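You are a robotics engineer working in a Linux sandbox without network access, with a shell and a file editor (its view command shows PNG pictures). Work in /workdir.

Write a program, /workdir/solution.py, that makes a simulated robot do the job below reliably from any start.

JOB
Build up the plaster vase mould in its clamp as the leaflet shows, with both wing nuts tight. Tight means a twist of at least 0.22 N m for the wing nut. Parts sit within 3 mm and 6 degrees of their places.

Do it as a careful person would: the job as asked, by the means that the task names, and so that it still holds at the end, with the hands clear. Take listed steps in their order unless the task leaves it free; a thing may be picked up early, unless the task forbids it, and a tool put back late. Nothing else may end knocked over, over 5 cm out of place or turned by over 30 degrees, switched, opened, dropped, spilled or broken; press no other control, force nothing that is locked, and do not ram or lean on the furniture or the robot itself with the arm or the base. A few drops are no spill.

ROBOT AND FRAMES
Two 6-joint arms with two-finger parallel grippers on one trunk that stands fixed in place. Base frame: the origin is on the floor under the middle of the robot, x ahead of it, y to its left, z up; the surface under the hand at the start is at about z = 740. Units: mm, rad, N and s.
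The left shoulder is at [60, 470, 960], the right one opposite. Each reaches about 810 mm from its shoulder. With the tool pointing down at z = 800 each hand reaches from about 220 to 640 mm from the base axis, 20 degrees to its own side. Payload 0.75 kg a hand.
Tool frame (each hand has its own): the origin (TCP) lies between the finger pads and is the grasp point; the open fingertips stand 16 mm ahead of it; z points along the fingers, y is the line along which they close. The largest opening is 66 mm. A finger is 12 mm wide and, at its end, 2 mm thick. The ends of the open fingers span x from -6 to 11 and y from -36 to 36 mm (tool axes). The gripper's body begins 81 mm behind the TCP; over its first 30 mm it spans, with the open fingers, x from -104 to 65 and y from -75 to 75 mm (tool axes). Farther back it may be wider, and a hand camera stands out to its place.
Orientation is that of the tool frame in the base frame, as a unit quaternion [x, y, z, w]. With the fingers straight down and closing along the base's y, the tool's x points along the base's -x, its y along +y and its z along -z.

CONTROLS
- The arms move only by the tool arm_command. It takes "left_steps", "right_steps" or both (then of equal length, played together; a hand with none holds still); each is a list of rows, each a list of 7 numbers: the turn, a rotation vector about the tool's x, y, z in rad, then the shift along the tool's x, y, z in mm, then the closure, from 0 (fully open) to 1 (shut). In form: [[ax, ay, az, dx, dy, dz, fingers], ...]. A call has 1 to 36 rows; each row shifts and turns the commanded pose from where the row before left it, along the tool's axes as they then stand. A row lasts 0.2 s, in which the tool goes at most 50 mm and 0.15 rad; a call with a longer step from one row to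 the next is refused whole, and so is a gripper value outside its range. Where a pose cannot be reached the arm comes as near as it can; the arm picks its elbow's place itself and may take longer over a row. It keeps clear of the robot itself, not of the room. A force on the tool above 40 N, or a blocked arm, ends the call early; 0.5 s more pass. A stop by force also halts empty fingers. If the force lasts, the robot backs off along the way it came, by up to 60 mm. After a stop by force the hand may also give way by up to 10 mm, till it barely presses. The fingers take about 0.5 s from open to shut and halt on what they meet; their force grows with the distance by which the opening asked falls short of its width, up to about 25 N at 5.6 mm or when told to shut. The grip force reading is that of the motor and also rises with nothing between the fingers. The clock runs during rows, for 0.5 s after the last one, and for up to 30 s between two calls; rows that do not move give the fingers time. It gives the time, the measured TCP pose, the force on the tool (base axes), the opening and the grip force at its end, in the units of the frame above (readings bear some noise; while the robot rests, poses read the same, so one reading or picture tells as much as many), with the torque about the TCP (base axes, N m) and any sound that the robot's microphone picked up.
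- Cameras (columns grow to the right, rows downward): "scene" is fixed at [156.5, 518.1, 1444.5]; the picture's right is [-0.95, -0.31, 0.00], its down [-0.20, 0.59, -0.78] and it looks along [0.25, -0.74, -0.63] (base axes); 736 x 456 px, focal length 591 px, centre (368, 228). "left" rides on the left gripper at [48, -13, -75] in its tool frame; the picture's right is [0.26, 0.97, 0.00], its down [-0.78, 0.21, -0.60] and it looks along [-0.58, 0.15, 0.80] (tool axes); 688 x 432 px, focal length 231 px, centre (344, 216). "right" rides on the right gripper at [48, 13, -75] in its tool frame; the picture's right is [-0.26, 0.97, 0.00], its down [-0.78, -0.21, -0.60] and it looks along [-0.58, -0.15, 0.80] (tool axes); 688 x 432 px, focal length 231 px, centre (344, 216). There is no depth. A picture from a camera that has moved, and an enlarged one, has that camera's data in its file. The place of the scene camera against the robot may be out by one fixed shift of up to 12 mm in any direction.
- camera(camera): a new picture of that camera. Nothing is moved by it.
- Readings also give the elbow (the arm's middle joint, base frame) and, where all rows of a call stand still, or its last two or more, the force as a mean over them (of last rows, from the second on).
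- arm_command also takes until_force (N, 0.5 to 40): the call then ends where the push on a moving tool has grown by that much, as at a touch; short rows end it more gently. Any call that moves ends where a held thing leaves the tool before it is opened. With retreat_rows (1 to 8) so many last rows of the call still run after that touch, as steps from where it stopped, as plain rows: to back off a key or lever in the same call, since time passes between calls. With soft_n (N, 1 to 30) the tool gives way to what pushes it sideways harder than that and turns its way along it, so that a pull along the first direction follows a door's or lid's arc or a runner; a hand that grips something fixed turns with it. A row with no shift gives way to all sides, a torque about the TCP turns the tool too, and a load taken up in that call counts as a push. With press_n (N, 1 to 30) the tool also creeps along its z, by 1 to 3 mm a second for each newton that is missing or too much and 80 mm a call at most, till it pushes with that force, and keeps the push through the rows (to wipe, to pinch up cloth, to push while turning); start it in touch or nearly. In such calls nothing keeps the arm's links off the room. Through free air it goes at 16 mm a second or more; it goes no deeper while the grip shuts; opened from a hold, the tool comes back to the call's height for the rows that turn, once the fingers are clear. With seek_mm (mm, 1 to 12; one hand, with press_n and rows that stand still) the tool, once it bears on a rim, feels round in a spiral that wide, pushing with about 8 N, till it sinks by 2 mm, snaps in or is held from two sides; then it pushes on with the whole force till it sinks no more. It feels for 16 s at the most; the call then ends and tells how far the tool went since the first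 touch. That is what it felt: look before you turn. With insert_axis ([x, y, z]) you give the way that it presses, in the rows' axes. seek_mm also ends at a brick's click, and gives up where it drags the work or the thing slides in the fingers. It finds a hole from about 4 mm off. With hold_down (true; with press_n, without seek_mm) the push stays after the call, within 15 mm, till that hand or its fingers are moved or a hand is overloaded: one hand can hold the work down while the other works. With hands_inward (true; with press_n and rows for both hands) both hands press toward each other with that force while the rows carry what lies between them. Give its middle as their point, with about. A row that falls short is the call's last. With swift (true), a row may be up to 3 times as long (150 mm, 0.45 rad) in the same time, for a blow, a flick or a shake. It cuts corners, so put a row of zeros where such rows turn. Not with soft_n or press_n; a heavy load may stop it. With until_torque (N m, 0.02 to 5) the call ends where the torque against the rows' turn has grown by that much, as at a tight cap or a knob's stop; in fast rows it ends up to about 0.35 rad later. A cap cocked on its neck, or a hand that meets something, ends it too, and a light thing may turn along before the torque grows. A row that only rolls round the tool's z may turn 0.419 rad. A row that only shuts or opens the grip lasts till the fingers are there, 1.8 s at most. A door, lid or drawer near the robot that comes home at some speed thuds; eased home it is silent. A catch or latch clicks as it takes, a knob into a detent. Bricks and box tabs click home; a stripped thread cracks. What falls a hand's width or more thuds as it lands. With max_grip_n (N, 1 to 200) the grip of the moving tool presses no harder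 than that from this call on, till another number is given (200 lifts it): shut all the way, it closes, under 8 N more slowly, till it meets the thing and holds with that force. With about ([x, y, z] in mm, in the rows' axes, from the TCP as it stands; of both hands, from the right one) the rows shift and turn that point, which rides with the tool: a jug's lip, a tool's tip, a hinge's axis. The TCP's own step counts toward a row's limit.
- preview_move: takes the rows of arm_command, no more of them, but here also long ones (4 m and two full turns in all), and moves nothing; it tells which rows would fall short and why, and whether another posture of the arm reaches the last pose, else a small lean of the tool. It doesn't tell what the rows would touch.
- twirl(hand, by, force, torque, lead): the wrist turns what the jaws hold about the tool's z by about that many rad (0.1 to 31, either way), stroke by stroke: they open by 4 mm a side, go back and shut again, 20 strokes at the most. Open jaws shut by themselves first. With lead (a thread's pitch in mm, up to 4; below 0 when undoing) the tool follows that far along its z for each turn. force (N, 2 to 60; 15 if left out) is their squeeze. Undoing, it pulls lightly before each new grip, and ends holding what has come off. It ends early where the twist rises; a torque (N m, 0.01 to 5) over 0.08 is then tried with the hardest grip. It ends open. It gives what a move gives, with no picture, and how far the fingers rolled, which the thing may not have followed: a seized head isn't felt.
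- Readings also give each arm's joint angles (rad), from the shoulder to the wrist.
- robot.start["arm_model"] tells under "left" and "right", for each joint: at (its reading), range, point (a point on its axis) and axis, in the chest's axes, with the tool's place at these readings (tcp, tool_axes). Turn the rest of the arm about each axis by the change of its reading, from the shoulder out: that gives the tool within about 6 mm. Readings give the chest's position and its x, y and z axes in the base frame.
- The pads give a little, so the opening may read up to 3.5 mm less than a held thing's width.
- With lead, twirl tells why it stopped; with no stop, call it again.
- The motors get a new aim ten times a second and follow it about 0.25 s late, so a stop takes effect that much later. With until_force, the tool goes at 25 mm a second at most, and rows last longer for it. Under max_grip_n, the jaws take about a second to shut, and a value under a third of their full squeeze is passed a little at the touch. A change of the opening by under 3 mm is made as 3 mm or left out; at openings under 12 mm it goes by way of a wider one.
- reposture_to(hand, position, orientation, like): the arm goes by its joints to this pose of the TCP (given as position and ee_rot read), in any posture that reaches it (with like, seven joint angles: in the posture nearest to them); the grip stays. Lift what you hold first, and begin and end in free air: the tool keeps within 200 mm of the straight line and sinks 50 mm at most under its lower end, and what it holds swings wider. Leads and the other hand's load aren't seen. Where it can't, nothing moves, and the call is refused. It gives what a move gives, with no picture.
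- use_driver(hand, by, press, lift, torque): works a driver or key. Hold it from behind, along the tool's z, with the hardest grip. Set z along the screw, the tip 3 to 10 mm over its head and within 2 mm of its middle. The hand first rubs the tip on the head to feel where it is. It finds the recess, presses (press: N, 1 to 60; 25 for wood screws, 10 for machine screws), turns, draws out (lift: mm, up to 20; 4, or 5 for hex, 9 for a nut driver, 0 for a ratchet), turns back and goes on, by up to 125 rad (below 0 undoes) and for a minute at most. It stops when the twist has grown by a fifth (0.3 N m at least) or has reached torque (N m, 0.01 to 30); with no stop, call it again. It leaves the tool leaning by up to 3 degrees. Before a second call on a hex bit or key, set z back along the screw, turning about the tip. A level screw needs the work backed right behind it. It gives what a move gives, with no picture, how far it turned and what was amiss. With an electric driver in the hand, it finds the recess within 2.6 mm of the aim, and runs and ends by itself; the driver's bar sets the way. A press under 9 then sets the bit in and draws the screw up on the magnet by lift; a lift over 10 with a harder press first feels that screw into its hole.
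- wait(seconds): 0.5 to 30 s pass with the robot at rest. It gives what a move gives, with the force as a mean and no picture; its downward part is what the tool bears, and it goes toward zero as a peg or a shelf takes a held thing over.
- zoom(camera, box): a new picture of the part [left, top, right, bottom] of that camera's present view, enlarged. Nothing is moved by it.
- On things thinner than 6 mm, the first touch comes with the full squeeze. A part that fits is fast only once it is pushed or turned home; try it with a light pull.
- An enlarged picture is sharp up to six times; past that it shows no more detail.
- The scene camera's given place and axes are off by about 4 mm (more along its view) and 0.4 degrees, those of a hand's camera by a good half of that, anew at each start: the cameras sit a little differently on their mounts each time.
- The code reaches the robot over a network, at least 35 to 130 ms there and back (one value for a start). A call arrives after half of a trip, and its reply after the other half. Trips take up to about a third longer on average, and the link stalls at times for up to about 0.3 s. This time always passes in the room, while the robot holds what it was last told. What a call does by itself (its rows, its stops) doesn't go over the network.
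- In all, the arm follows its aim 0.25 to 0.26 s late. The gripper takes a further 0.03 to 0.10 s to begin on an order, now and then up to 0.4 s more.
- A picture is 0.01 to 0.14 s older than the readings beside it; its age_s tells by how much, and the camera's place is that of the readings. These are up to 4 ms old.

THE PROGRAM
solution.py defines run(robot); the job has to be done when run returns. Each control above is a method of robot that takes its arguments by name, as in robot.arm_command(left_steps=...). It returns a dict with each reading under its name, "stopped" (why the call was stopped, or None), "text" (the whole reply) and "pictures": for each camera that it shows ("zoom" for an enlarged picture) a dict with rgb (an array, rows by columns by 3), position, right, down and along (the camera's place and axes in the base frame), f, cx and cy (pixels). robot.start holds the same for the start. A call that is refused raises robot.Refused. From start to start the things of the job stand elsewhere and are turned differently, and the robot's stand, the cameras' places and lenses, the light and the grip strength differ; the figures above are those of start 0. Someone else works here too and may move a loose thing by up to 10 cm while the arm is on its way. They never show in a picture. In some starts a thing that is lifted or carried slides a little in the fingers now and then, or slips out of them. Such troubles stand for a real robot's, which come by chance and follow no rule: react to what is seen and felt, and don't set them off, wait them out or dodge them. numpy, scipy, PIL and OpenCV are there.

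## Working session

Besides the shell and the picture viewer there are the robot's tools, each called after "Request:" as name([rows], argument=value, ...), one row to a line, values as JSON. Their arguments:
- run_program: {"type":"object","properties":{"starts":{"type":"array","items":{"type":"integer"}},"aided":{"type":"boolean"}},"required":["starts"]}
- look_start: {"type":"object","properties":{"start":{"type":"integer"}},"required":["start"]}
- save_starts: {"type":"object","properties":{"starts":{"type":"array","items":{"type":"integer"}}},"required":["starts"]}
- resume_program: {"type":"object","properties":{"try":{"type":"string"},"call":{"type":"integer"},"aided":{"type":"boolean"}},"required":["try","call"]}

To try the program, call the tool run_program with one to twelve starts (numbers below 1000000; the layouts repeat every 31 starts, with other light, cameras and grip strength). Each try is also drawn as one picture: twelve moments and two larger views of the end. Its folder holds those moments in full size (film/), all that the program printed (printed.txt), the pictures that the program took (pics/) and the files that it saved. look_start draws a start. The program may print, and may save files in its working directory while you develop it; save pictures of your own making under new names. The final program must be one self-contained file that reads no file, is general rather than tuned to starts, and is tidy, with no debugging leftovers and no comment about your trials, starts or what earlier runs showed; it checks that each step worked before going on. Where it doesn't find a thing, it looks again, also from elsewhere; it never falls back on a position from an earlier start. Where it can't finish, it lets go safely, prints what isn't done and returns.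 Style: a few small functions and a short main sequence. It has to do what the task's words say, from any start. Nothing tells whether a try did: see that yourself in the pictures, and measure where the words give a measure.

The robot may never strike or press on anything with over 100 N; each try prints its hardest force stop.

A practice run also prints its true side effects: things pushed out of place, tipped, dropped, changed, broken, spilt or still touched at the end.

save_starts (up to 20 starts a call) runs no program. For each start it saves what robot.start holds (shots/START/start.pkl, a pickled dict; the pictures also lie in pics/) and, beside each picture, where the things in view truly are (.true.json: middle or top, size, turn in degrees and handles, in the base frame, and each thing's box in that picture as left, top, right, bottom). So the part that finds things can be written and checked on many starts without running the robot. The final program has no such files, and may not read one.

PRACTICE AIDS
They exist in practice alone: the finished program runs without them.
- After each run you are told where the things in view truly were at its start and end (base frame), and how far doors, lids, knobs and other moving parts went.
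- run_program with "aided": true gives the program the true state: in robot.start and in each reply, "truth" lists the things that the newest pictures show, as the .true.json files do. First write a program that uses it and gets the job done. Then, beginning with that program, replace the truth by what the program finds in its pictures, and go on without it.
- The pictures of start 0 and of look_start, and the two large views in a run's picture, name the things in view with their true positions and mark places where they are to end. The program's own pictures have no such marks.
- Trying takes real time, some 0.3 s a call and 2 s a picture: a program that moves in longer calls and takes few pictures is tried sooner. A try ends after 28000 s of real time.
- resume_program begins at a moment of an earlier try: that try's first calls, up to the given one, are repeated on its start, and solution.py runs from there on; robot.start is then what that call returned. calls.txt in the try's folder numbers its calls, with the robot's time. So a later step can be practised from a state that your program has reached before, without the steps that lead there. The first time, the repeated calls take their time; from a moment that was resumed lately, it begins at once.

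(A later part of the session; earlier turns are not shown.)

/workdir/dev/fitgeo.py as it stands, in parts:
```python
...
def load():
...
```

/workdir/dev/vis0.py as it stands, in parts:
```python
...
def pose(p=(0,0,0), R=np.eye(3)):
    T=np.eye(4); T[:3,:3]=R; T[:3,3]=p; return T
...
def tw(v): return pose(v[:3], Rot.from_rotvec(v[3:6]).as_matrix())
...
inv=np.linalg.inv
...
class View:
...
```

View /tmp/a.png

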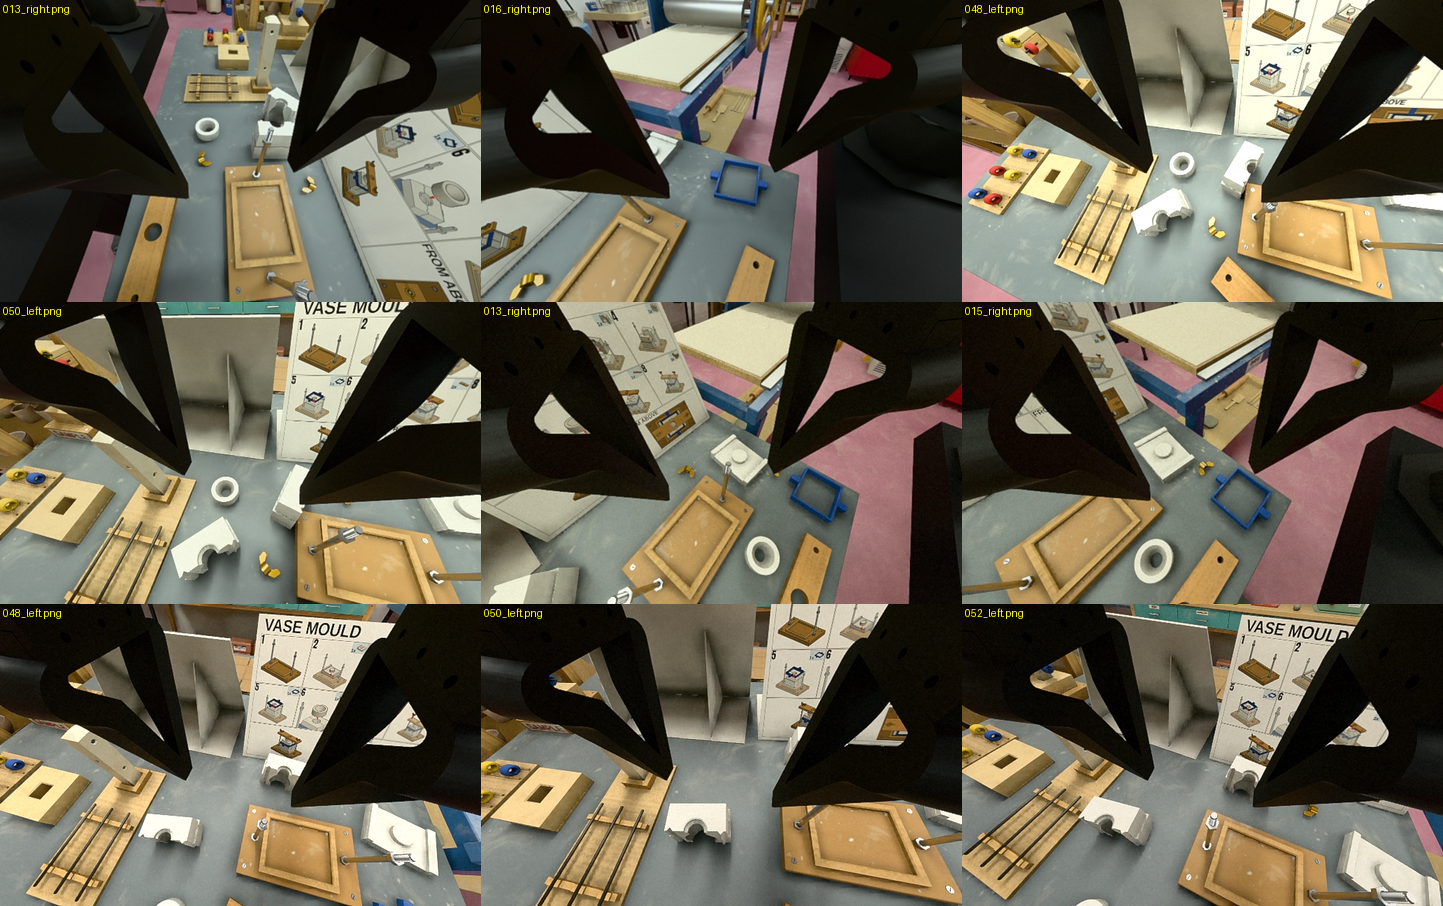

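View /tmp/b.png

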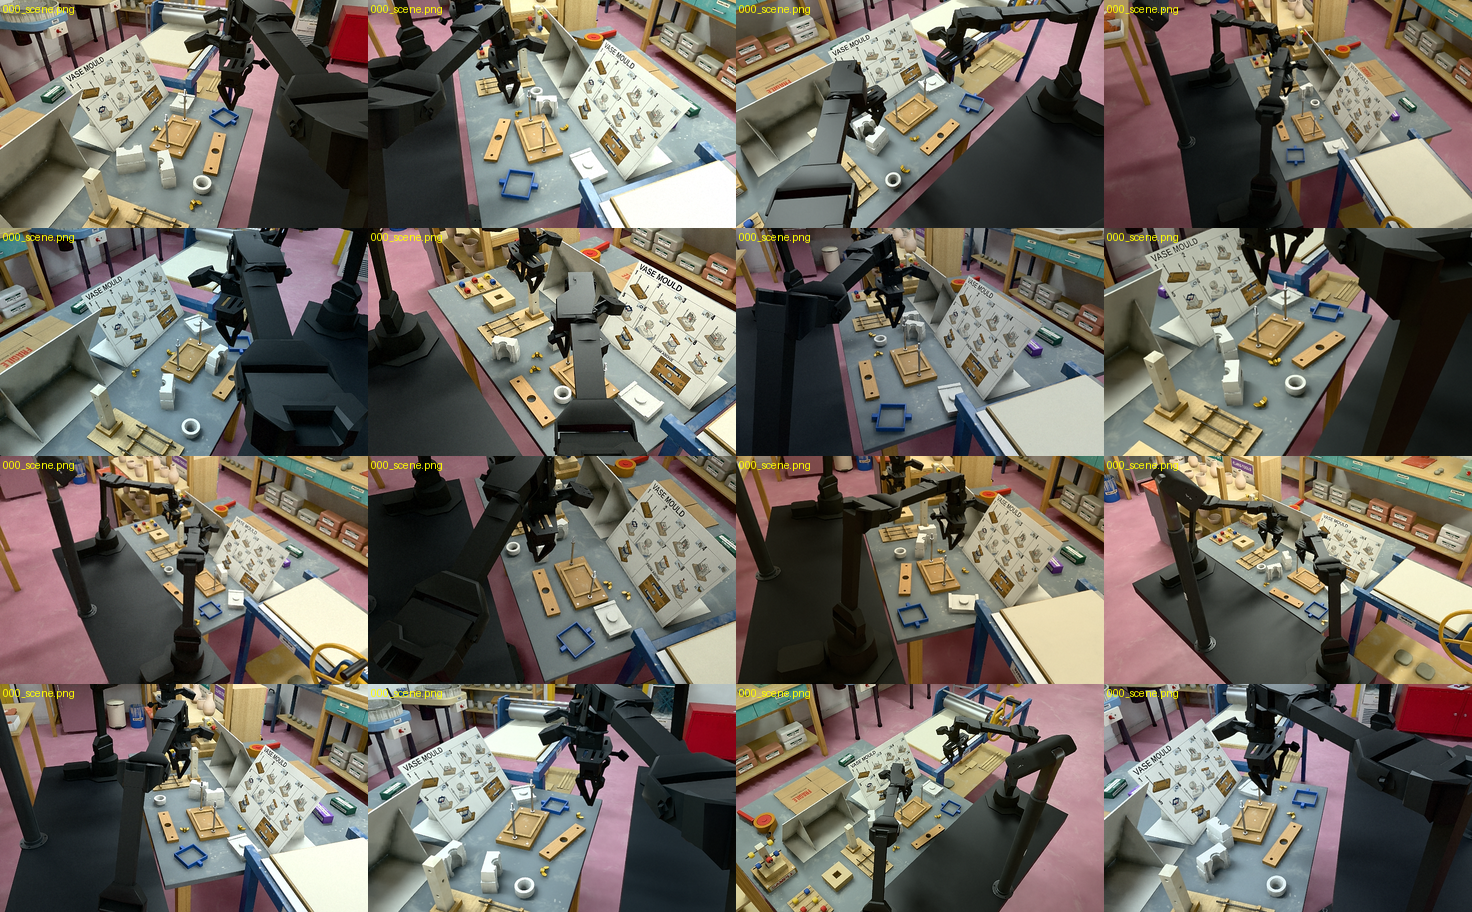

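```bash
mkdir -p /workdir/src && cd /workdir && cat > /tmp/k.py <<'EOF'
import sys; sys.path.insert(0,'/workdir/dev')
from vis0 import *
np.set_printoptions(precision=2,suppress=True,linewidth=200)
def ry(a): c,s=np.cos(a),np.sin(a); return np.array([[c,0,s],[0,1,0],[-s,0,c]])
def rz(a): c,s=np.cos(a),np.sin(a); return np.array([[c,-s,0],[s,c,0],[0,0,1]])
def fk(q,S,full=False):
    R0=rz(q[0]); E=S+R0@ry(q[1])@[60,0,300.]; R2=R0@ry(q[1]+q[2]); W=E+R2@[0,0,300.]; R3=R2@rz(q[3]); R=R3@ry(q[4])@rz(q[5])
    T=pose(W+R[:,2]*199.7,R)
    if full: return T,np.array([S,S,E,W,W,W]),np.array([[0,0,1],R0[:,1],R0[:,1],R2[:,2],R3[:,1],R[:,2]])
    return T
def ik(T,S):
    W=T[:3,3]-T[:3,2]*199.7-S; pan=np.arctan2(W[1],W[0]); d=np.linalg.norm(W); a=np.hypot(60,300); b=300; off=np.arctan2(60,300)
    bend=np.arccos((d*d-a*a-b*b)/(2*a*b)); q1=np.arctan2(np.hypot(W[0],W[1]),W[2])-np.arctan2(b*np.sin(bend),a+b*np.cos(bend))-off; q2=bend+off
    M=(rz(pan)@ry(q1+q2)).T@T[:3,:3]
    return np.array([pan,q1,q2,np.arctan2(M[1,2],M[0,2]),np.arccos(M[2,2]),np.arctan2(M[2,1],-M[2,0])])
def log(T): return np.r_[T[:3,3],Rot.from_matrix(T[:3,:3]).as_rotvec()]
H=pickle.load(open('dev/hand.pkl','rb'))
for st in (0,2,8,13):
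  s0=pickle.load(open(f'shots/{st}/start.pkl','rb'))
  for side,sg in (('right',-1),('left',1)):
    S=np.array([60,470.*sg,960]); T0=pose(s0[side+'_position'],Rot.from_quat(s0[side+'_ee_rot']).as_matrix())
    M0=inv(T0)@View(s0['pictures'][side]).T
    if st==0: print(ik(T0,S).round(3),s0[side+'_joint angles'])
    D=[h for h in H if h['st']==st and h['side']==side and h['q']>.6]
    Q=[ik(h['Tr']@inv(M0),S) for h in D]
    def cam(x,q):
        T,P,A=fk(q,S,True); m=np.einsum('ij,ij->i',np.cross(T[:3,3]-120*T[:3,2]-P,[0,0,-1]),A)
        return pose(S)@tw(x[12:18])@pose(-S)@fk(q+x[:6]+x[6:12]*m/500,S)@M0@tw(x[18:24])
    sig=np.r_[[.05]*6,[.03]*6,4,4,4,.008,.008,.008,2,2,2,.004,.004,.004]
    def res(x): return np.concatenate([log(inv(cam(x,q))@h['Tc'])/[.8,.8,.8,.003,.003,.003] for q,h in zip(Q,D)])
    r=least_squares(lambda y: np.r_[res(y*sig),y],np.zeros(24),loss='soft_l1',f_scale=2); x=r.x*sig
    e=res(x).reshape(-1,6)*[.8,.8,.8,3,3,3]
    print(st,side,len(D),'off',(x[:6]*1e3).round(),'flex',(x[7:11]*1e3).round(),'base',x[12:15].round(1),(x[15:18]*1e3).round(),'mnt',x[18:21].round(1),(x[21:]*1e3).round(),'rms',e.std(0).round(1), 'M0',log(M0).round(3)[:3])
EOF
OMP_NUM_THREADS=1 python3 /tmp/k.py; cat runs/007_start0/pics/013_right.json
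```

```text
[0.61 0.08 1.49 0.   1.58 0.6 ] [0.606, 0.086, 0.0, 1.485, 0.002, 1.583, 0.602]
0 right 14 off [ 22. -13.  51. -73.  -5.  12.] flex [ 11. -67.   6. -11.] base [1.8 2.2 3.6] [-6.  1.  1.] mnt [ 0.3 -0.5  0. ] [ 7. -1. -1.] rms [0.7 1.5 1.2 4.7 3.9 2.7] M0 [ 47.6   12.59 -74.48]
[-1.08  0.49  0.85 -0.    1.81 -1.08] [1.082, 0.496, 0.0, 0.85, 0.0, 1.812, 1.08]
0 left 11 off [-27. -11. -19.  87.  17.  13.] flex [ 7.  6. -1. 13.] base [-0.3 -2.9  0.8] [14.  8. -1.] mnt [-1.7 -1.1  0.2] [-0. -4. -2.] rms [1.3 1.2 0.5 2.7 4.2 3.8] M0 [ 46.88 -12.04 -75.2 ]
2 right 13 off [  1. -35.  28. -40.  65. -48.] flex [  47. -119.  -11.   66.] base [1.  4.3 1.7] [-20.  14.   0.] mnt [ 1.6 -1.8  5.6] [0. 1. 0.] rms [ 1.5  2.8  2.7  5.5  8.7 11.2] M0 [ 47.57  12.65 -74.15]
{"position": [378.9, -184.9, 1053.4], "right": [-0.9945, 0.1048, -0.0036], "down": [0.082, 0.7985, 0.5964], "along": [0.0654, 0.5928, -0.8026], "f": 231.3, "cx": 344.0, "cy": 216.0, "age_s": 0.082}/tmp/k.py:13: RuntimeWarning: invalid value encountered in arccos
  bend=np.arccos((d*d-a*a-b*b)/(2*a*b)); q1=np.arctan2(np.hypot(W[0],W[1]),W[2])-np.arctan2(b*np.sin(bend),a+b*np.cos(bend))-off; q2=bend+off
numpy/linalg/_linalg.py:2431: RuntimeWarning: invalid value encountered in det
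  r = _umath_linalg.det(a, signature=signature)
Traceback (most recent call last):
  File "/tmp/k.py", line 31, in <module>
    r=least_squares(lambda y: np.r_[res(y*sig),y],np.zeros(24),loss='soft_l1',f_scale=2); x=r.x*sig
  File "/tmp/k.py", line 31, in <lambda>
    r=least_squares(lambda y: np.r_[res(y*sig),y],np.zeros(24),loss='soft_l1',f_scale=2); x=r.x*sig
                                    ~~~^^^^^^^
  File "/tmp/k.py", line 30, in res
    def res(x): return np.concatenate([log(inv(cam(x,q))@h['Tc'])/[.8,.8,.8,.003,.003,.003] for q,h in zip(Q,D)])
                                       ~~~^^^^^^^^^^^^^^^^^^^^^^^
  File "/tmp/k.py", line 16, in log
    def log(T): return np.r_[T[:3,3],Rot.from_matrix(T[:3,:3]).as_rotvec()]
                                     ~~~~~~~~~~~~~~~^^^^^^^^^^
  File "scipy/spatial/transform/_rotation.pyx", line 1159, in scipy.spatial.transform._rotation.Rotation.from_matrix
numpy.linalg.LinAlgError: SVD did not converge
```

```bash
cd /workdir && cat > src/s1_geom.py <<'EOF'
"""Builds the plaster vase mould in its clamp and tightens both wing nuts.

Every part has a small edge model. The hand cameras fit these models, and one
filter keeps both the parts' poses and each arm's true kinematics up to date.
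Units: mm and rad. Poses are 4 x 4 matrices, or stacks of them.
"""
import itertools

import cv2
import numpy as np
from numpy.linalg import inv, norm
from scipy.spatial import ConvexHull
from scipy.spatial.transform import Rotation

TABLE = 740.0
OPEN = 66.0
X, Y, Z = 0, 1, 2
PI = np.pi
DEG = PI / 180


class Trouble(Exception):
    """A step did not work."""


# ------------------------------------------------------------------ poses

def shift(x=0.0, y=0.0, z=0.0):
    p = np.stack(np.broadcast_arrays(x, y, z), -1)
    T = np.tile(np.eye(4), p.shape[:-1] + (1, 1))
    T[..., :3, 3] = p
    return T


def turn(axis, angle):
    T = np.tile(np.eye(4), np.shape(angle) + (1, 1))
    i, j = (axis + 1) % 3, (axis + 2) % 3
    T[..., i, i] = T[..., j, j] = np.cos(angle)
    T[..., j, i] = np.sin(angle)
    T[..., i, j] = -T[..., j, i]
    return T


def pose(v):
    """Pose from a shift and a rotation vector."""
    v = np.array(v, float)
    T = shift(v[..., 0], v[..., 1], v[..., 2])
    T[..., :3, :3] = Rotation.from_rotvec(v[..., 3:]).as_matrix()
    return T


def vector(T):
    """Shift and rotation vector of a pose."""
    return np.concatenate([T[..., :3, 3], Rotation.from_matrix(T[..., :3, :3]).as_rotvec()], -1)


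def nudge(T, v):
    """T shifted, and turned about its own origin, along the outer axes."""
    D = pose(v)
    out = D @ T
    out[..., :3, 3] = T[..., :3, 3] + D[..., :3, 3]
    return out


def apply(T, points):
    return points @ np.swapaxes(T[..., :3, :3], -1, -2) + T[..., None, :3, 3]


def line(A, B, step=5.0):
    """Poses along the straight way from A to B, without A."""
    v = np.r_[B[:3, 3] - A[:3, 3], vector(B @ inv(A))[3:]]
    n = int(max(norm(v[:3]), 150 * norm(v[3:])) / step) + 1
    return nudge(A, np.arange(1, n + 1)[:, None] / n * v)


def heading(T):
    return np.arctan2(T[..., 1, 0], T[..., 0, 0])


def wrap(angle, period=2 * PI):
    return (angle + period / 2) % period - period / 2

EOF
cat > /tmp/armtest.py <<'EOF'

# ------------------------------------------------------------------- arms

class Arm:
    """One arm: its kinematics, what is known of their errors, and its motion."""

    SPREAD = np.r_[[.05] * 6, [.05] * 4, [4] * 3, [.008] * 3, [2.5] * 3, [.005] * 3, [1] * 3, [.004] * 3]
    ZERO, FLEX, BASE, MOUNT, DRIFT = slice(0, 6), slice(6, 10), slice(10, 16), slice(16, 22), slice(22, 28)

    def __init__(self, robot, side):
        self.robot, self.side = robot, side
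        start, model = robot.start, robot.start["arm_model"][side]
        shoulder, elbow, wrist = np.array(model["point"])[[1, 3, 5]]
        self.base = shift(*(shoulder + start["chest position"]))
        self.links = norm(elbow - shoulder), norm(wrist - elbow), norm(model["tcp"] - wrist)
        self.error = np.zeros(len(self.SPREAD))
        self.read(start)
        joints = [0, 1, 3, 4, 5, 6]
        zero = (self.q - np.array(start[side + "_joint angles"])[joints]) * [0, 1, 1, 0, 0, 0]
        self.low, self.high = np.array(model["range"])[joints].T + zero + [[.07], [-.07]]
        self.low[[2, 4]] = .25, .3
        self.aim, self.closure, self.held = self.q.copy(), 0.0, None
        self.sag, self.play = np.zeros(6), np.array([.003, .015, .008, .005, .005, .005])
        self.lens = inv(self.forward(self.q)) @ camera_pose(start["pictures"][side])

    def frames(self, q):
        """Frames of the shoulder, elbow, forearm, wrist and tool at joint angles q."""
        q = np.moveaxis(q, -1, 0)
        shoulder = self.base @ turn(Z, q[0]) @ turn(Y, q[1])
        elbow = shoulder @ shift(z=self.links[0]) @ turn(Y, q[2])
        forearm = elbow @ shift(z=self.links[1]) @ turn(Z, q[3])
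        wrist = forearm @ turn(Y, q[4])
        return shoulder, elbow, forearm, wrist, wrist @ turn(Z, q[5]) @ shift(z=self.links[2])

    def forward(self, q):
        return self.frames(q)[-1]

    def inverse(self, T):
        a, b, hand = self.links
        x, y, z = np.moveaxis(T[..., :3, 3] - hand * T[..., :3, 2] - self.base[:3, 3], -1, 0)
        bend = np.arccos(np.clip((x * x + y * y + z * z - a * a - b * b) / (2 * a * b), -1, 1))
        pan = np.arctan2(y, x)
        lift = np.arctan2(np.hypot(x, y), z) - np.arctan2(b * np.sin(bend), a + b * np.cos(bend))
        W = turn(Y, -lift - bend) @ turn(Z, -pan) @ T
        return np.stack([pan, lift, bend, np.arctan2(W[..., 1, 2], W[..., 0, 2]),
                         np.arccos(np.clip(W[..., 2, 2], -1, 1)), np.arctan2(W[..., 2, 1], -W[..., 2, 0])], -1)

    def slack(self, q, error):
        """How far the joints truly stand from their readings: wrong zeros and bending under weight."""
        frames = self.frames(q)
        weight = frames[-1][..., :3, 3] - 120 * frames[-1][..., :3, 2]
        lever = [(np.cross(weight - F[..., :3, 3], [0, 0, -1]) * F[..., :3, axis]).sum(-1)
                 for F, axis in zip(frames, (Y, Y, Z, Y))]
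        out = error[..., self.ZERO] + 0 * q
        out[..., 1:5] += error[..., self.FLEX] * np.stack(lever, -1) / 500
        return out

    def footing(self, error):
        return self.base @ pose(error[..., self.BASE]) @ inv(self.base)

    def tool(self, q=None, error=None):
        """True pose of the tool at readings q."""
        q, error = self.q if q is None else q, self.error if error is None else error
        return self.footing(error) @ self.forward(q + self.slack(q, error)) @ pose(error[..., self.DRIFT])

    def joints(self, T):
        """Readings at which the tool truly stands at T, and whether the arm can go there."""
        true = self.inverse(inv(self.footing(self.error)) @ T @ inv(pose(self.error[self.DRIFT])))
        q = true - self.slack(true - self.slack(true, self.error), self.error)
        return q, ((q > self.low) & (q < self.high)).all(-1) & (true[..., 2] > .1)

    def read(self, reply):
        T = shift(*reply[self.side + "_position"])
        T[:3, :3] = Rotation.from_quat(reply[self.side + "_ee_rot"]).as_matrix()
        self.reply, self.q = reply, self.inverse(T)
        self.width = reply[self.side + "_gripper_width"]

    def send(self, aims, **options):
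        """Plays joint aims as rows. Returns why it was stopped, or None."""
        rows = []
        for aim in aims:
            ends = self.forward(np.array([self.aim, aim]))
            v = vector(inv(ends[0]) @ ends[1])
            rolls = np.allclose(aim[:5], self.aim[:5], atol=1e-9)
            n = int(max(norm(v[:3]) / 45, norm(v[3:]) / (.4 if rolls else .14))) + 1
            T = self.forward(np.linspace(self.aim, aim, n + 1))
            rows += [[*v[3:], *v[:3], self.closure] for v in vector(inv(T[:-1]) @ T[1:]).round(7).tolist()]
            self.aim = np.array(aim)
        for i in range(0, len(rows), 36):
            self.read(self.robot.arm_command(**{self.side + "_steps": rows[i:i + 36]}, **options))
            if self.reply["stopped"]:
                self.aim = self.q + self.sag
                return self.reply["stopped"]
        return None


def camera_pose(picture):
    T = shift(*picture["position"])
    T[:3, :3] = Rotation.from_matrix(np.transpose([picture[k] for k in ("right", "down", "along")])).as_matrix()
    return T

EOF
cat > /tmp/e6.py <<'EOF'
import pickle
np.set_printoptions(precision=2,suppress=True,linewidth=200)
def lookpose(A,P,dist,az,lean):
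    R=turn(Z,az)@turn(Y,PI-lean)
    c=A.lens[:3,3]; d=np.array([-.2,-.05*np.sign(c[1]),.98])
    return shift(*P)@R@shift(*(-c-dist*d))
def glide(A,q,**k):
    n=int(max(np.abs(q-A.aim).max()/.1,norm(A.forward(q)[:3,3]-A.forward(A.aim)[:3,3])/35))+2
    s=(1-np.cos(np.linspace(0,PI,n+1)[1:]))/2
    return A.send(list(A.aim+s[:,None]*(q-A.aim))+[q],**k)
def run(robot):
    R,L=Arm(robot,'right'),Arm(robot,'left')
    log={'start':robot.start,'pics':[],'fr':[]}
    park={A:A.joints(shift(230,400*sg,1080)@turn(Y,PI))[0] for A,sg in((R,-1),(L,1))}
    glide(L,park[L])
    for A,sg in((R,-1),(L,1)):
        for P,dist,az,lean in (((460,-30,740),370,0,0),((330,190*sg-30,740),370,0,-5),((560,190*sg-30,740),380,0,10),((450,200*sg-30,740),370,-60*sg,5)):
            T=lookpose(A,P,dist,az*DEG,lean*DEG); q,ok=A.joints(T); print(A.side,T[:3,3],q,ok)
            if not ok: continue
            glide(A,q); r=robot.camera(camera=A.side)
            log['pics'].append((A.side,A.q,A.width,r['pictures'][A.side]))
            print('  lag',(A.aim-A.q)*1e3,'lens',vector(inv(A.lens)@inv(A.forward(A.q))@camera_pose(r['pictures'][A.side]))*[1,1,1,1e3,1e3,1e3])
        if sg<0:
            for P,lean in (((380,-120,960),0),((490,-60,980),15)):
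                q0,ok=A.joints(shift(*P)@turn(Z,.7)@turn(Y,PI-lean*DEG)); glide(A,q0); print('friction',q0,ok)
                for d in (-.05,0,.05,0,-.05,-.04,-.03,-.02,-.015,-.01,-.005,0,.005,.01,.015,.02,.025,.03,.04,.03,.02,.015,.01,.005,0,-.005,-.01,-.015,-.02,-.025,-.03):
                    q=q0+d*np.array([1,1,-1,1,1,1]); A.send(list(np.linspace(A.aim,q,4)[1:]))
                    log['fr'].append((A.aim.copy(),A.q.copy(),A.reply[A.side+'_force'],A.reply[A.side+'_ft_torque']))
        glide(A,park[A])
    pickle.dump(log,open('log.pkl','wb'))
EOF
cat src/s1_geom.py /tmp/armtest.py /tmp/e6.py > solution.py
cat > /tmp/t.py <<'EOF'
exec(open('/workdir/solution.py').read())
class Rb: start=pickle.load(open('/workdir/shots/0/start.pkl','rb'))
for s,sg in (('right',-1),('left',1)):
    A=Arm(Rb,s); print(A.links,A.base[:3,3],A.q,A.low,A.high,vector(A.lens))
    A.error=np.random.randn(28)*A.SPREAD; T=A.tool(); print(A.joints(T)[0]-A.q)
    A.error*=0
    for P,dist,az,lean in (((460,-30,740),370,0,0),((330,190*sg-30,740),370,0,-5),((560,190*sg-30,740),380,0,10),((450,200*sg-30,740),370,-60*sg,5)):
        T=lookpose(A,P,dist,az*DEG,lean*DEG); q,ok=A.joints(T); print(A.side,T[:3,3],q,ok)
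    for P,lean in (((380,-120,960),0),((490,-60,980),15)): print(A.joints(shift(*P)@turn(Z,.7)@turn(Y,PI-lean*DEG)))
EOF
python3 /tmp/t.py
```

```text
(np.float64(305.79309998755696), np.float64(300.0307650891822), np.float64(199.71204270148561)) [  60.2 -469.8  960.1] [0.61 0.28 1.29 0.   1.58 0.6 ] [-2.98 -1.55  0.25 -2.98  0.3  -2.98] [2.98 1.35 2.84 2.98 2.13 2.98] [ 47.6   12.59 -74.48  -0.45  -0.58   1.76]
[-0. -0.  0.  0.  0.  0.]
right [ 433.6   -24.09 1028.12] [ 0.87  1.14  0.   -0.    2.    0.87] False
right [ 328.81 -214.09 1029.33] [0.73 0.28 1.38 0.06 1.55 0.73] True
right [ 480.29 -213.59 1028.46] [ 0.59  0.56  0.99 -0.1   1.45  0.59] True
right [ 419.17 -271.57 1024.72] [ 0.48  0.32  1.34  0.05  1.41 -0.57] True
(array([ 0.83,  0.62,  1.11, -0.  ,  1.41,  0.13]), np.True_)
(array([ 0.77,  0.92,  0.56, -0.02,  1.4 ,  0.07]), np.True_)
(np.float64(305.8779004766444), np.float64(299.9614808604598), np.float64(199.72248246003753)) [ 60.2 470.2 960.1] [-1.08  0.69  0.65 -0.    1.81 -1.08] [-2.98 -1.55  0.25 -2.98  0.3  -2.98] [2.98 1.35 2.84 2.98 2.13 2.98] [ 46.88 -12.04 -75.2   -0.55  -0.42   1.26]
[ 0. -0.  0.  0. -0.  0.]
left [ 432.88  -36.46 1027.4 ] [-0.94  1.17  0.    0.    1.97 -0.94] False
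left [ 328.03  153.54 1028.67] [-0.84  0.43  1.18 -0.06  1.59 -0.84] True
left [ 479.71  153.04 1027.63] [-0.69  0.72  0.74  0.11  1.55 -0.68] True
left [ 418.37  211.86 1023.94] [-0.61  0.43  1.2  -0.04  1.44  0.44] True
(array([-1.07,  1.28,  0.  ,  0.  ,  1.86, -1.77]), np.False_)
(array([-0.97,  1.27,  0.  ,  0.27,  1.89, -1.58]), np.False_)
```

```bash
cd /workdir && sed -i 's/((460,-30,740),370,0,0)/((460,-30,740),400,-45*sg,10)/' /tmp/e6.py /tmp/t.py && cat src/s1_geom.py /tmp/armtest.py /tmp/e6.py > solution.py && python3 /tmp/t.py | grep -E '^(left|right)'
```

```text
right [ 393.21  -86.31 1047.07] [ 0.86  0.61  0.85 -0.01  1.51  0.08] True
right [ 328.81 -214.09 1029.33] [0.73 0.28 1.38 0.06 1.55 0.73] True
right [ 480.29 -213.59 1028.46] [ 0.59  0.56  0.99 -0.1   1.45  0.59] True
right [ 419.17 -271.57 1024.72] [ 0.48  0.32  1.34  0.05  1.41 -0.57] True
left [ 392.41   26.33 1046.23] [-0.94  0.86  0.43  0.03  1.68 -0.15] True
left [ 328.03  153.54 1028.67] [-0.84  0.43  1.18 -0.06  1.59 -0.84] True
left [ 479.71  153.04 1027.63] [-0.69  0.72  0.74  0.11  1.55 -0.68] True
left [ 418.37  211.86 1023.94] [-0.61  0.43  1.2  -0.04  1.44  0.44] True
```

Request:
run_program(starts=[1,3,5,6,7,9,10,11,12,14,17,19], aided=true)

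```text
start 1: the program ran to its end; ended at 117 s after 83 calls; force stops 0; side effects: none; picture: runs/009_start1/film.png
truly, at the start (base frame, mm): plaster foot piece middle [546.0, -284.0, 754.0], turned 92.0 degrees; plaster mould half middle [568.0, 117.0, 780.0], turned 34.0 degrees; plaster mould half middle [447.0, 111.0, 780.0], turned 126.0 degrees; mould band middle [353.0, -256.0, 748.0], turned -116.0 degrees; plaster pouring collar middle [328.0, 111.0, 754.0], turned -86.0 degrees; clamp bar middle [330.0, -45.0, 747.0], turned -84.0 degrees; wing nut middle [577.0, -83.0, 748.0], turned -152.0 degrees; wing nut middle [328.0, 177.0, 748.0], turned -124.0 degrees; firing rod middle [405.0, 260.0, 763.0], turned 0.0 degrees; firing rod middle [405.0, 300.0, 763.0], turned 0.0 degrees; drilled post middle [545.0, 300.0, 838.0], turned -90.0 degrees; firing rod middle [405.0, 340.0, 763.0], turned 0.0 degrees; rod rest middle [450.0, 300.0, 753.0], turned -90.0 degrees
truly, at the end (base frame, mm): plaster foot piece middle [546.0, -284.0, 754.0], turned 92.0 degrees; plaster mould half middle [568.0, 117.0, 780.0], turned 34.0 degrees; plaster mould half middle [447.0, 111.0, 780.0], turned 126.0 degrees; mould band middle [353.0, -256.0, 748.0], turned -116.0 degrees; plaster pouring collar middle [328.0, 111.0, 754.0], turned -86.0 degrees; clamp bar middle [330.0, -45.0, 747.0], turned -84.0 degrees; wing nut middle [577.0, -83.0, 748.0], turned -152.0 degrees; wing nut middle [328.0, 177.0, 748.0], turned -124.0 degrees; firing rod middle [405.0, 340.0, 763.0], turned 0.0 degrees; firing rod middle [405.0, 300.0, 763.0], turned 0.0 degrees; firing rod middle [405.0, 260.0, 763.0], turned 0.0 degrees; drilled post middle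 [545.0, 300.0, 838.0], turned -90.0 degrees; rod rest middle [450.0, 300.0, 753.0], turned -90.0 degrees
right [ 393.27  -85.99 1047.28] [ 0.86  0.61  0.85 -0.01  1.51  0.08] True
  lag [-2.72  7.28 -2.94  0.86 -5.66 -5.39] lens [ 0.29  0.04 -0.15  0.46  0.39  2.09]
right [ 329.12 -213.9  1029.46] [0.73 0.28 1.37 0.06 1.55 0.73] True
  lag [ -1.74 -18.05  -4.51   0.39  10.48   9.21] lens [ 0.    0.25 -0.46  1.75  1.27  0.11]
right [ 480.56 -213.4  1028.67] [ 0.59  0.56  0.98 -0.1   1.45  0.59] True
  lag [-3.22  4.39  3.14 -5.49 -9.02 -0.18] lens [-0.13 -0.01 -0.05 -0.02  0.39  0.38]
right [ 419.16 -271.23 1024.91] [ 0.48  0.32  1.34  0.05  1.41 -0.57] True
  lag [ -0.99 -24.15   4.16  -3.64   0.19   2.73] lens [ 0.18 -0.13 -0.08 -1.17  2.59  2.36]
friction [ 0.83  0.62  1.11 -0.    1.41  0.13] True
friction [ 0.77  0.92  0.55 -0.02  1.4   0.07] True
left [ 393.78   26.67 1046.92] [-0.93  0.87  0.41  0.03  1.69 -0.14] True
  lag [ -7.26  12.42 -13.05   2.82   3.2    2.45] lens [-0.2   0.71  0.1   3.02  0.62 -1.85]
left [ 328.92  154.75 1029.14] [-0.83  0.43  1.18 -0.06  1.59 -0.83] True
  lag [ -2.39 -29.55  11.4    1.25  -5.27  -6.82] lens [-0.02  0.36 -0.27  3.12 -0.06  0.58]
left [ 480.45  154.25 1028.32] [-0.69  0.72  0.74  0.11  1.55 -0.68] True
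  lag [ -4.06  12.73 -16.77   5.91   3.33   2.63] lens [-0.01  0.55 -0.09  2.75  0.62  0.54]
left [ 419.81  211.78 1024.56] [-0.61  0.43  1.19 -0.04  1.44  0.44] True
  lag [ -0.79 -28.44   7.52   6.22  -2.14   4.43] lens [ 0.19  0.64  0.25  1.52 -2.37 -1.8 ]

start 3: the program ran to its end; ended at 118 s after 83 calls; force stops 0; side effects: none; picture: runs/009_start3/film.png
truly, at the start (base frame, mm): plaster foot piece middle [553.0, -277.0, 754.0], turned -102.0 degrees; plaster mould half middle [548.0, 121.0, 780.0], turned -98.0 degrees; plaster mould half middle [465.0, 127.0, 780.0], turned 103.0 degrees; mould band middle [340.0, -315.0, 748.0], turned 19.0 degrees; plaster pouring collar middle [303.0, 187.0, 754.0], turned 4.0 degrees; clamp bar middle [317.0, -76.0, 747.0], turned -87.0 degrees; wing nut middle [311.0, 128.0, 748.0], turned 9.0 degrees; wing nut middle [383.0, 6.0, 748.0], turned 59.0 degrees; firing rod middle [405.0, 261.0, 763.0], turned 0.0 degrees; drilled post middle [545.0, 300.0, 838.0], turned -90.0 degrees; firing rod middle [405.0, 301.0, 763.0], turned 0.0 degrees; firing rod middle [405.0, 341.0, 763.0], turned 0.0 degrees; rod rest middle [450.0, 300.0, 753.0], turned -90.0 degrees; square foot middle [470.0, 460.0, 759.0], turned -90.0 degrees; mould leaflet middle [722.0, -130.0, 873.0], turned -90.0 degrees
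truly, at the end (base frame, mm): plaster foot piece middle [553.0, -277.0, 754.0], turned -102.0 degrees; plaster mould half middle [548.0, 121.0, 780.0], turned -98.0 degrees; plaster mould half middle [465.0, 127.0, 780.0], turned 103.0 degrees; mould band middle [340.0, -315.0, 748.0], turned 19.0 degrees; plaster pouring collar middle [303.0, 187.0, 754.0], turned 4.0 degrees; clamp bar middle [317.0, -76.0, 747.0], turned -87.0 degrees; wing nut middle [311.0, 128.0, 748.0], turned 9.0 degrees; wing nut middle [383.0, 6.0, 748.0], turned 59.0 degrees; firing rod middle [405.0, 341.0, 763.0], turned 0.0 degrees; firing rod middle [405.0, 301.0, 763.0], turned 0.0 degrees; firing rod middle [405.0, 261.0, 763.0], turned 0.0 degrees; drilled post middle [545.0, 300.0, 838.0], turned -90.0 degrees; rod rest middle [450.0, 300.0, 753.0], turned -90.0 degrees
right [ 393.26  -86.2  1047.38] [ 0.86  0.61  0.85 -0.01  1.51  0.08] True
  lag [ -1.78  13.79 -10.51  -0.17  -1.91  -4.52] lens [ 0.1   0.21 -0.2  -1.25  0.35 -1.89]
right [ 329.01 -214.05 1029.59] [0.73 0.28 1.37 0.06 1.55 0.73] True
  lag [  2.13 -18.38   6.72  -0.94  -1.89   4.47] lens [-0.27  0.21 -0.2   0.35  0.62 -0.27]
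right [ 480.42 -213.55 1028.77] [ 0.59  0.56  0.99 -0.1   1.45  0.59] True
  lag [  2.11   2.35  10.07 -11.67 -14.82   1.85] lens [-0.38  0.29 -0.19  0.85 -0.67  0.85]
right [ 419.21 -271.42 1025.02] [ 0.48  0.32  1.34  0.05  1.41 -0.57] True
  lag [ -0.63 -21.89   1.33  -5.47   0.89  -5.57] lens [ 0.12 -0.05 -0.46 -0.34 -0.78 -0.84]
friction [ 0.83  0.62  1.11 -0.    1.41  0.13] True
friction [ 0.77  0.92  0.55 -0.02  1.4   0.07] True
left [ 393.57   27.22 1046.23] [-0.93  0.86  0.43  0.03  1.68 -0.14] True
  lag [ -2.28  21.78 -25.84  -5.74   4.28   3.21] lens [ 0.51  0.12  0.37  1.83 -0.37  1.19]
left [ 328.22  154.99 1028.62] [-0.83  0.42  1.19 -0.06  1.59 -0.83] True
  lag [  5.21 -22.16   4.19  -8.3   -4.21  -5.12] lens [ 0.7  -0.23  0.13  0.86 -0.91 -0.97]
left [ 479.91  154.49 1027.63] [-0.69  0.71  0.75  0.11  1.54 -0.68] True
  lag [  1.61  13.43 -11.55   2.48  -5.35   1.32] lens [ 0.17 -0.21  0.46  1.41  0.07  0.98]
left [ 419.73  212.41 1023.92] [-0.6   0.43  1.19 -0.04  1.44  0.45] True
  lag [ -1.18 -24.59   2.31   1.89   2.86   4.33] lens [ 0.66  0.22  0.25  3.97 -0.82  1.75]

start 5: the program ran to its end; ended at 112 s after 83 calls; force stops 0; side effects: none; picture: runs/009_start5/film.png
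truly, at the start (base frame, mm): plaster foot piece middle [518.0, -220.0, 754.0], turned -3.0 degrees; plaster mould half middle [534.0, 228.0, 780.0], turned 15.0 degrees; plaster mould half middle [355.0, 188.0, 780.0], turned 144.0 degrees; mould band middle [302.0, -197.0, 748.0], turned -19.0 degrees; plaster pouring collar middle [551.0, 124.0, 754.0], turned 136.0 degrees; clamp bar middle [295.0, 17.0, 747.0], turned 86.0 degrees; wing nut middle [271.0, 228.0, 748.0], turned 117.0 degrees; wing nut middle [546.0, 16.0, 748.0], turned -123.0 degrees; firing rod middle [355.0, 310.0, 763.0], turned 0.0 degrees; drilled post middle [495.0, 350.0, 838.0], turned -90.0 degrees; firing rod middle [355.0, 350.0, 763.0], turned 0.0 degrees; firing rod middle [355.0, 390.0, 763.0], turned 0.0 degrees; rod rest middle [400.0, 350.0, 753.0], turned -90.0 degrees
truly, at the end (base frame, mm): plaster foot piece middle [518.0, -220.0, 754.0], turned -3.0 degrees; plaster mould half middle [534.0, 228.0, 780.0], turned 15.0 degrees; plaster mould half middle [355.0, 188.0, 780.0], turned 144.0 degrees; mould band middle [302.0, -197.0, 748.0], turned -19.0 degrees; plaster pouring collar middle [551.0, 124.0, 754.0], turned 136.0 degrees; clamp bar middle [295.0, 17.0, 747.0], turned 86.0 degrees; wing nut middle [271.0, 228.0, 748.0], turned 117.0 degrees; wing nut middle [546.0, 16.0, 748.0], turned -123.0 degrees; firing rod middle [355.0, 390.0, 763.0], turned 0.0 degrees; firing rod middle [355.0, 350.0, 763.0], turned 0.0 degrees; firing rod middle [355.0, 310.0, 763.0], turned 0.0 degrees; drilled post middle [495.0, 350.0, 838.0], turned -90.0 degrees; rod rest middle [400.0, 350.0, 753.0], turned -90.0 degrees; square foot middle [420.0, 510.0, 759.0], turned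 -90.0 degrees
right [ 393.42  -86.41 1047.45] [ 0.86  0.61  0.85 -0.01  1.51  0.07] True
  lag [ -0.13 -20.84   7.11  -4.42  -5.47   0.67] lens [-0.09 -0.06  0.21  0.03  0.83  2.66]
right [ 328.99 -214.31 1029.67] [0.73 0.28 1.37 0.06 1.55 0.73] True
  lag [  2.92 -15.82   2.81  -6.57   4.42  13.83] lens [-0.07  0.08 -0.13  0.14  0.73  0.44]
right [ 480.38 -213.81 1028.84] [ 0.59  0.56  0.98 -0.1   1.45  0.59] True
  lag [  1.71  13.2  -13.52 -11.92  -1.92   6.39] lens [ 0.15  0.4  -0.01  1.18  0.68  1.44]
right [ 419.42 -271.58 1025.09] [ 0.48  0.32  1.33  0.05  1.41 -0.57] True
  lag [  2.46 -18.12   4.28  -7.89  -4.27   4.72] lens [0.19 0.42 0.18 2.07 1.03 2.15]
friction [ 0.83  0.62  1.11 -0.    1.41  0.13] True
friction [ 0.77  0.92  0.55 -0.02  1.41  0.07] True
left [ 392.99   24.99 1046.67] [-0.94  0.87  0.4   0.03  1.69 -0.15] True
  lag [-2.57  8.83 -5.95  1.52  1.33  0.49] lens [-0.62  0.16 -0.56  1.28  0.41 -0.86]
left [ 329.46  153.   1028.74] [-0.83  0.43  1.17 -0.06  1.6  -0.83] True
  lag [  2.27 -20.18   2.91  -1.57   2.49  -2.36] lens [-0.24  0.12  0.36  1.27 -0.04 -1.06]
left [ 481.08  152.5  1028.06] [-0.69  0.72  0.73  0.11  1.55 -0.68] True
  lag [ 0.5   2.52  5.55  5.88 -6.18  2.06] lens [-0.25  0.12 -0.02  0.22 -0.16 -2.19]
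left [ 418.6   210.38 1024.26] [-0.61  0.43  1.19 -0.04  1.44  0.44] True
  lag [  1.45 -26.02   7.18  -1.81  -2.92   0.31] lens [-0.85 -0.58 -0.32  1.21 -2.2  -2.44]

start 6: the program ran to its end; ended at 112 s after 83 calls; force stops 0; side effects: none; picture: runs/009_start6/film.png
truly, at the start (base frame, mm): plaster foot piece middle [565.0, -282.0, 754.0], turned -29.0 degrees; plaster mould half middle [385.0, -100.0, 780.0], turned -97.0 degrees; plaster mould half middle [458.0, 117.0, 780.0], turned 118.0 degrees; mould band middle [360.0, -263.0, 748.0], turned -149.0 degrees; plaster pouring collar middle [332.0, 184.0, 754.0], turned -161.0 degrees; clamp bar middle [309.0, -67.0, 747.0], turned -94.0 degrees; wing nut middle [622.0, 86.0, 748.0], turned -74.0 degrees; wing nut middle [573.0, -71.0, 748.0], turned -6.0 degrees; firing rod middle [405.0, 261.0, 763.0], turned 0.0 degrees; firing rod middle [405.0, 301.0, 763.0], turned 0.0 degrees; drilled post middle [545.0, 300.0, 838.0], turned -90.0 degrees; firing rod middle [405.0, 341.0, 763.0], turned 0.0 degrees; rod rest middle [450.0, 300.0, 753.0], turned -90.0 degrees
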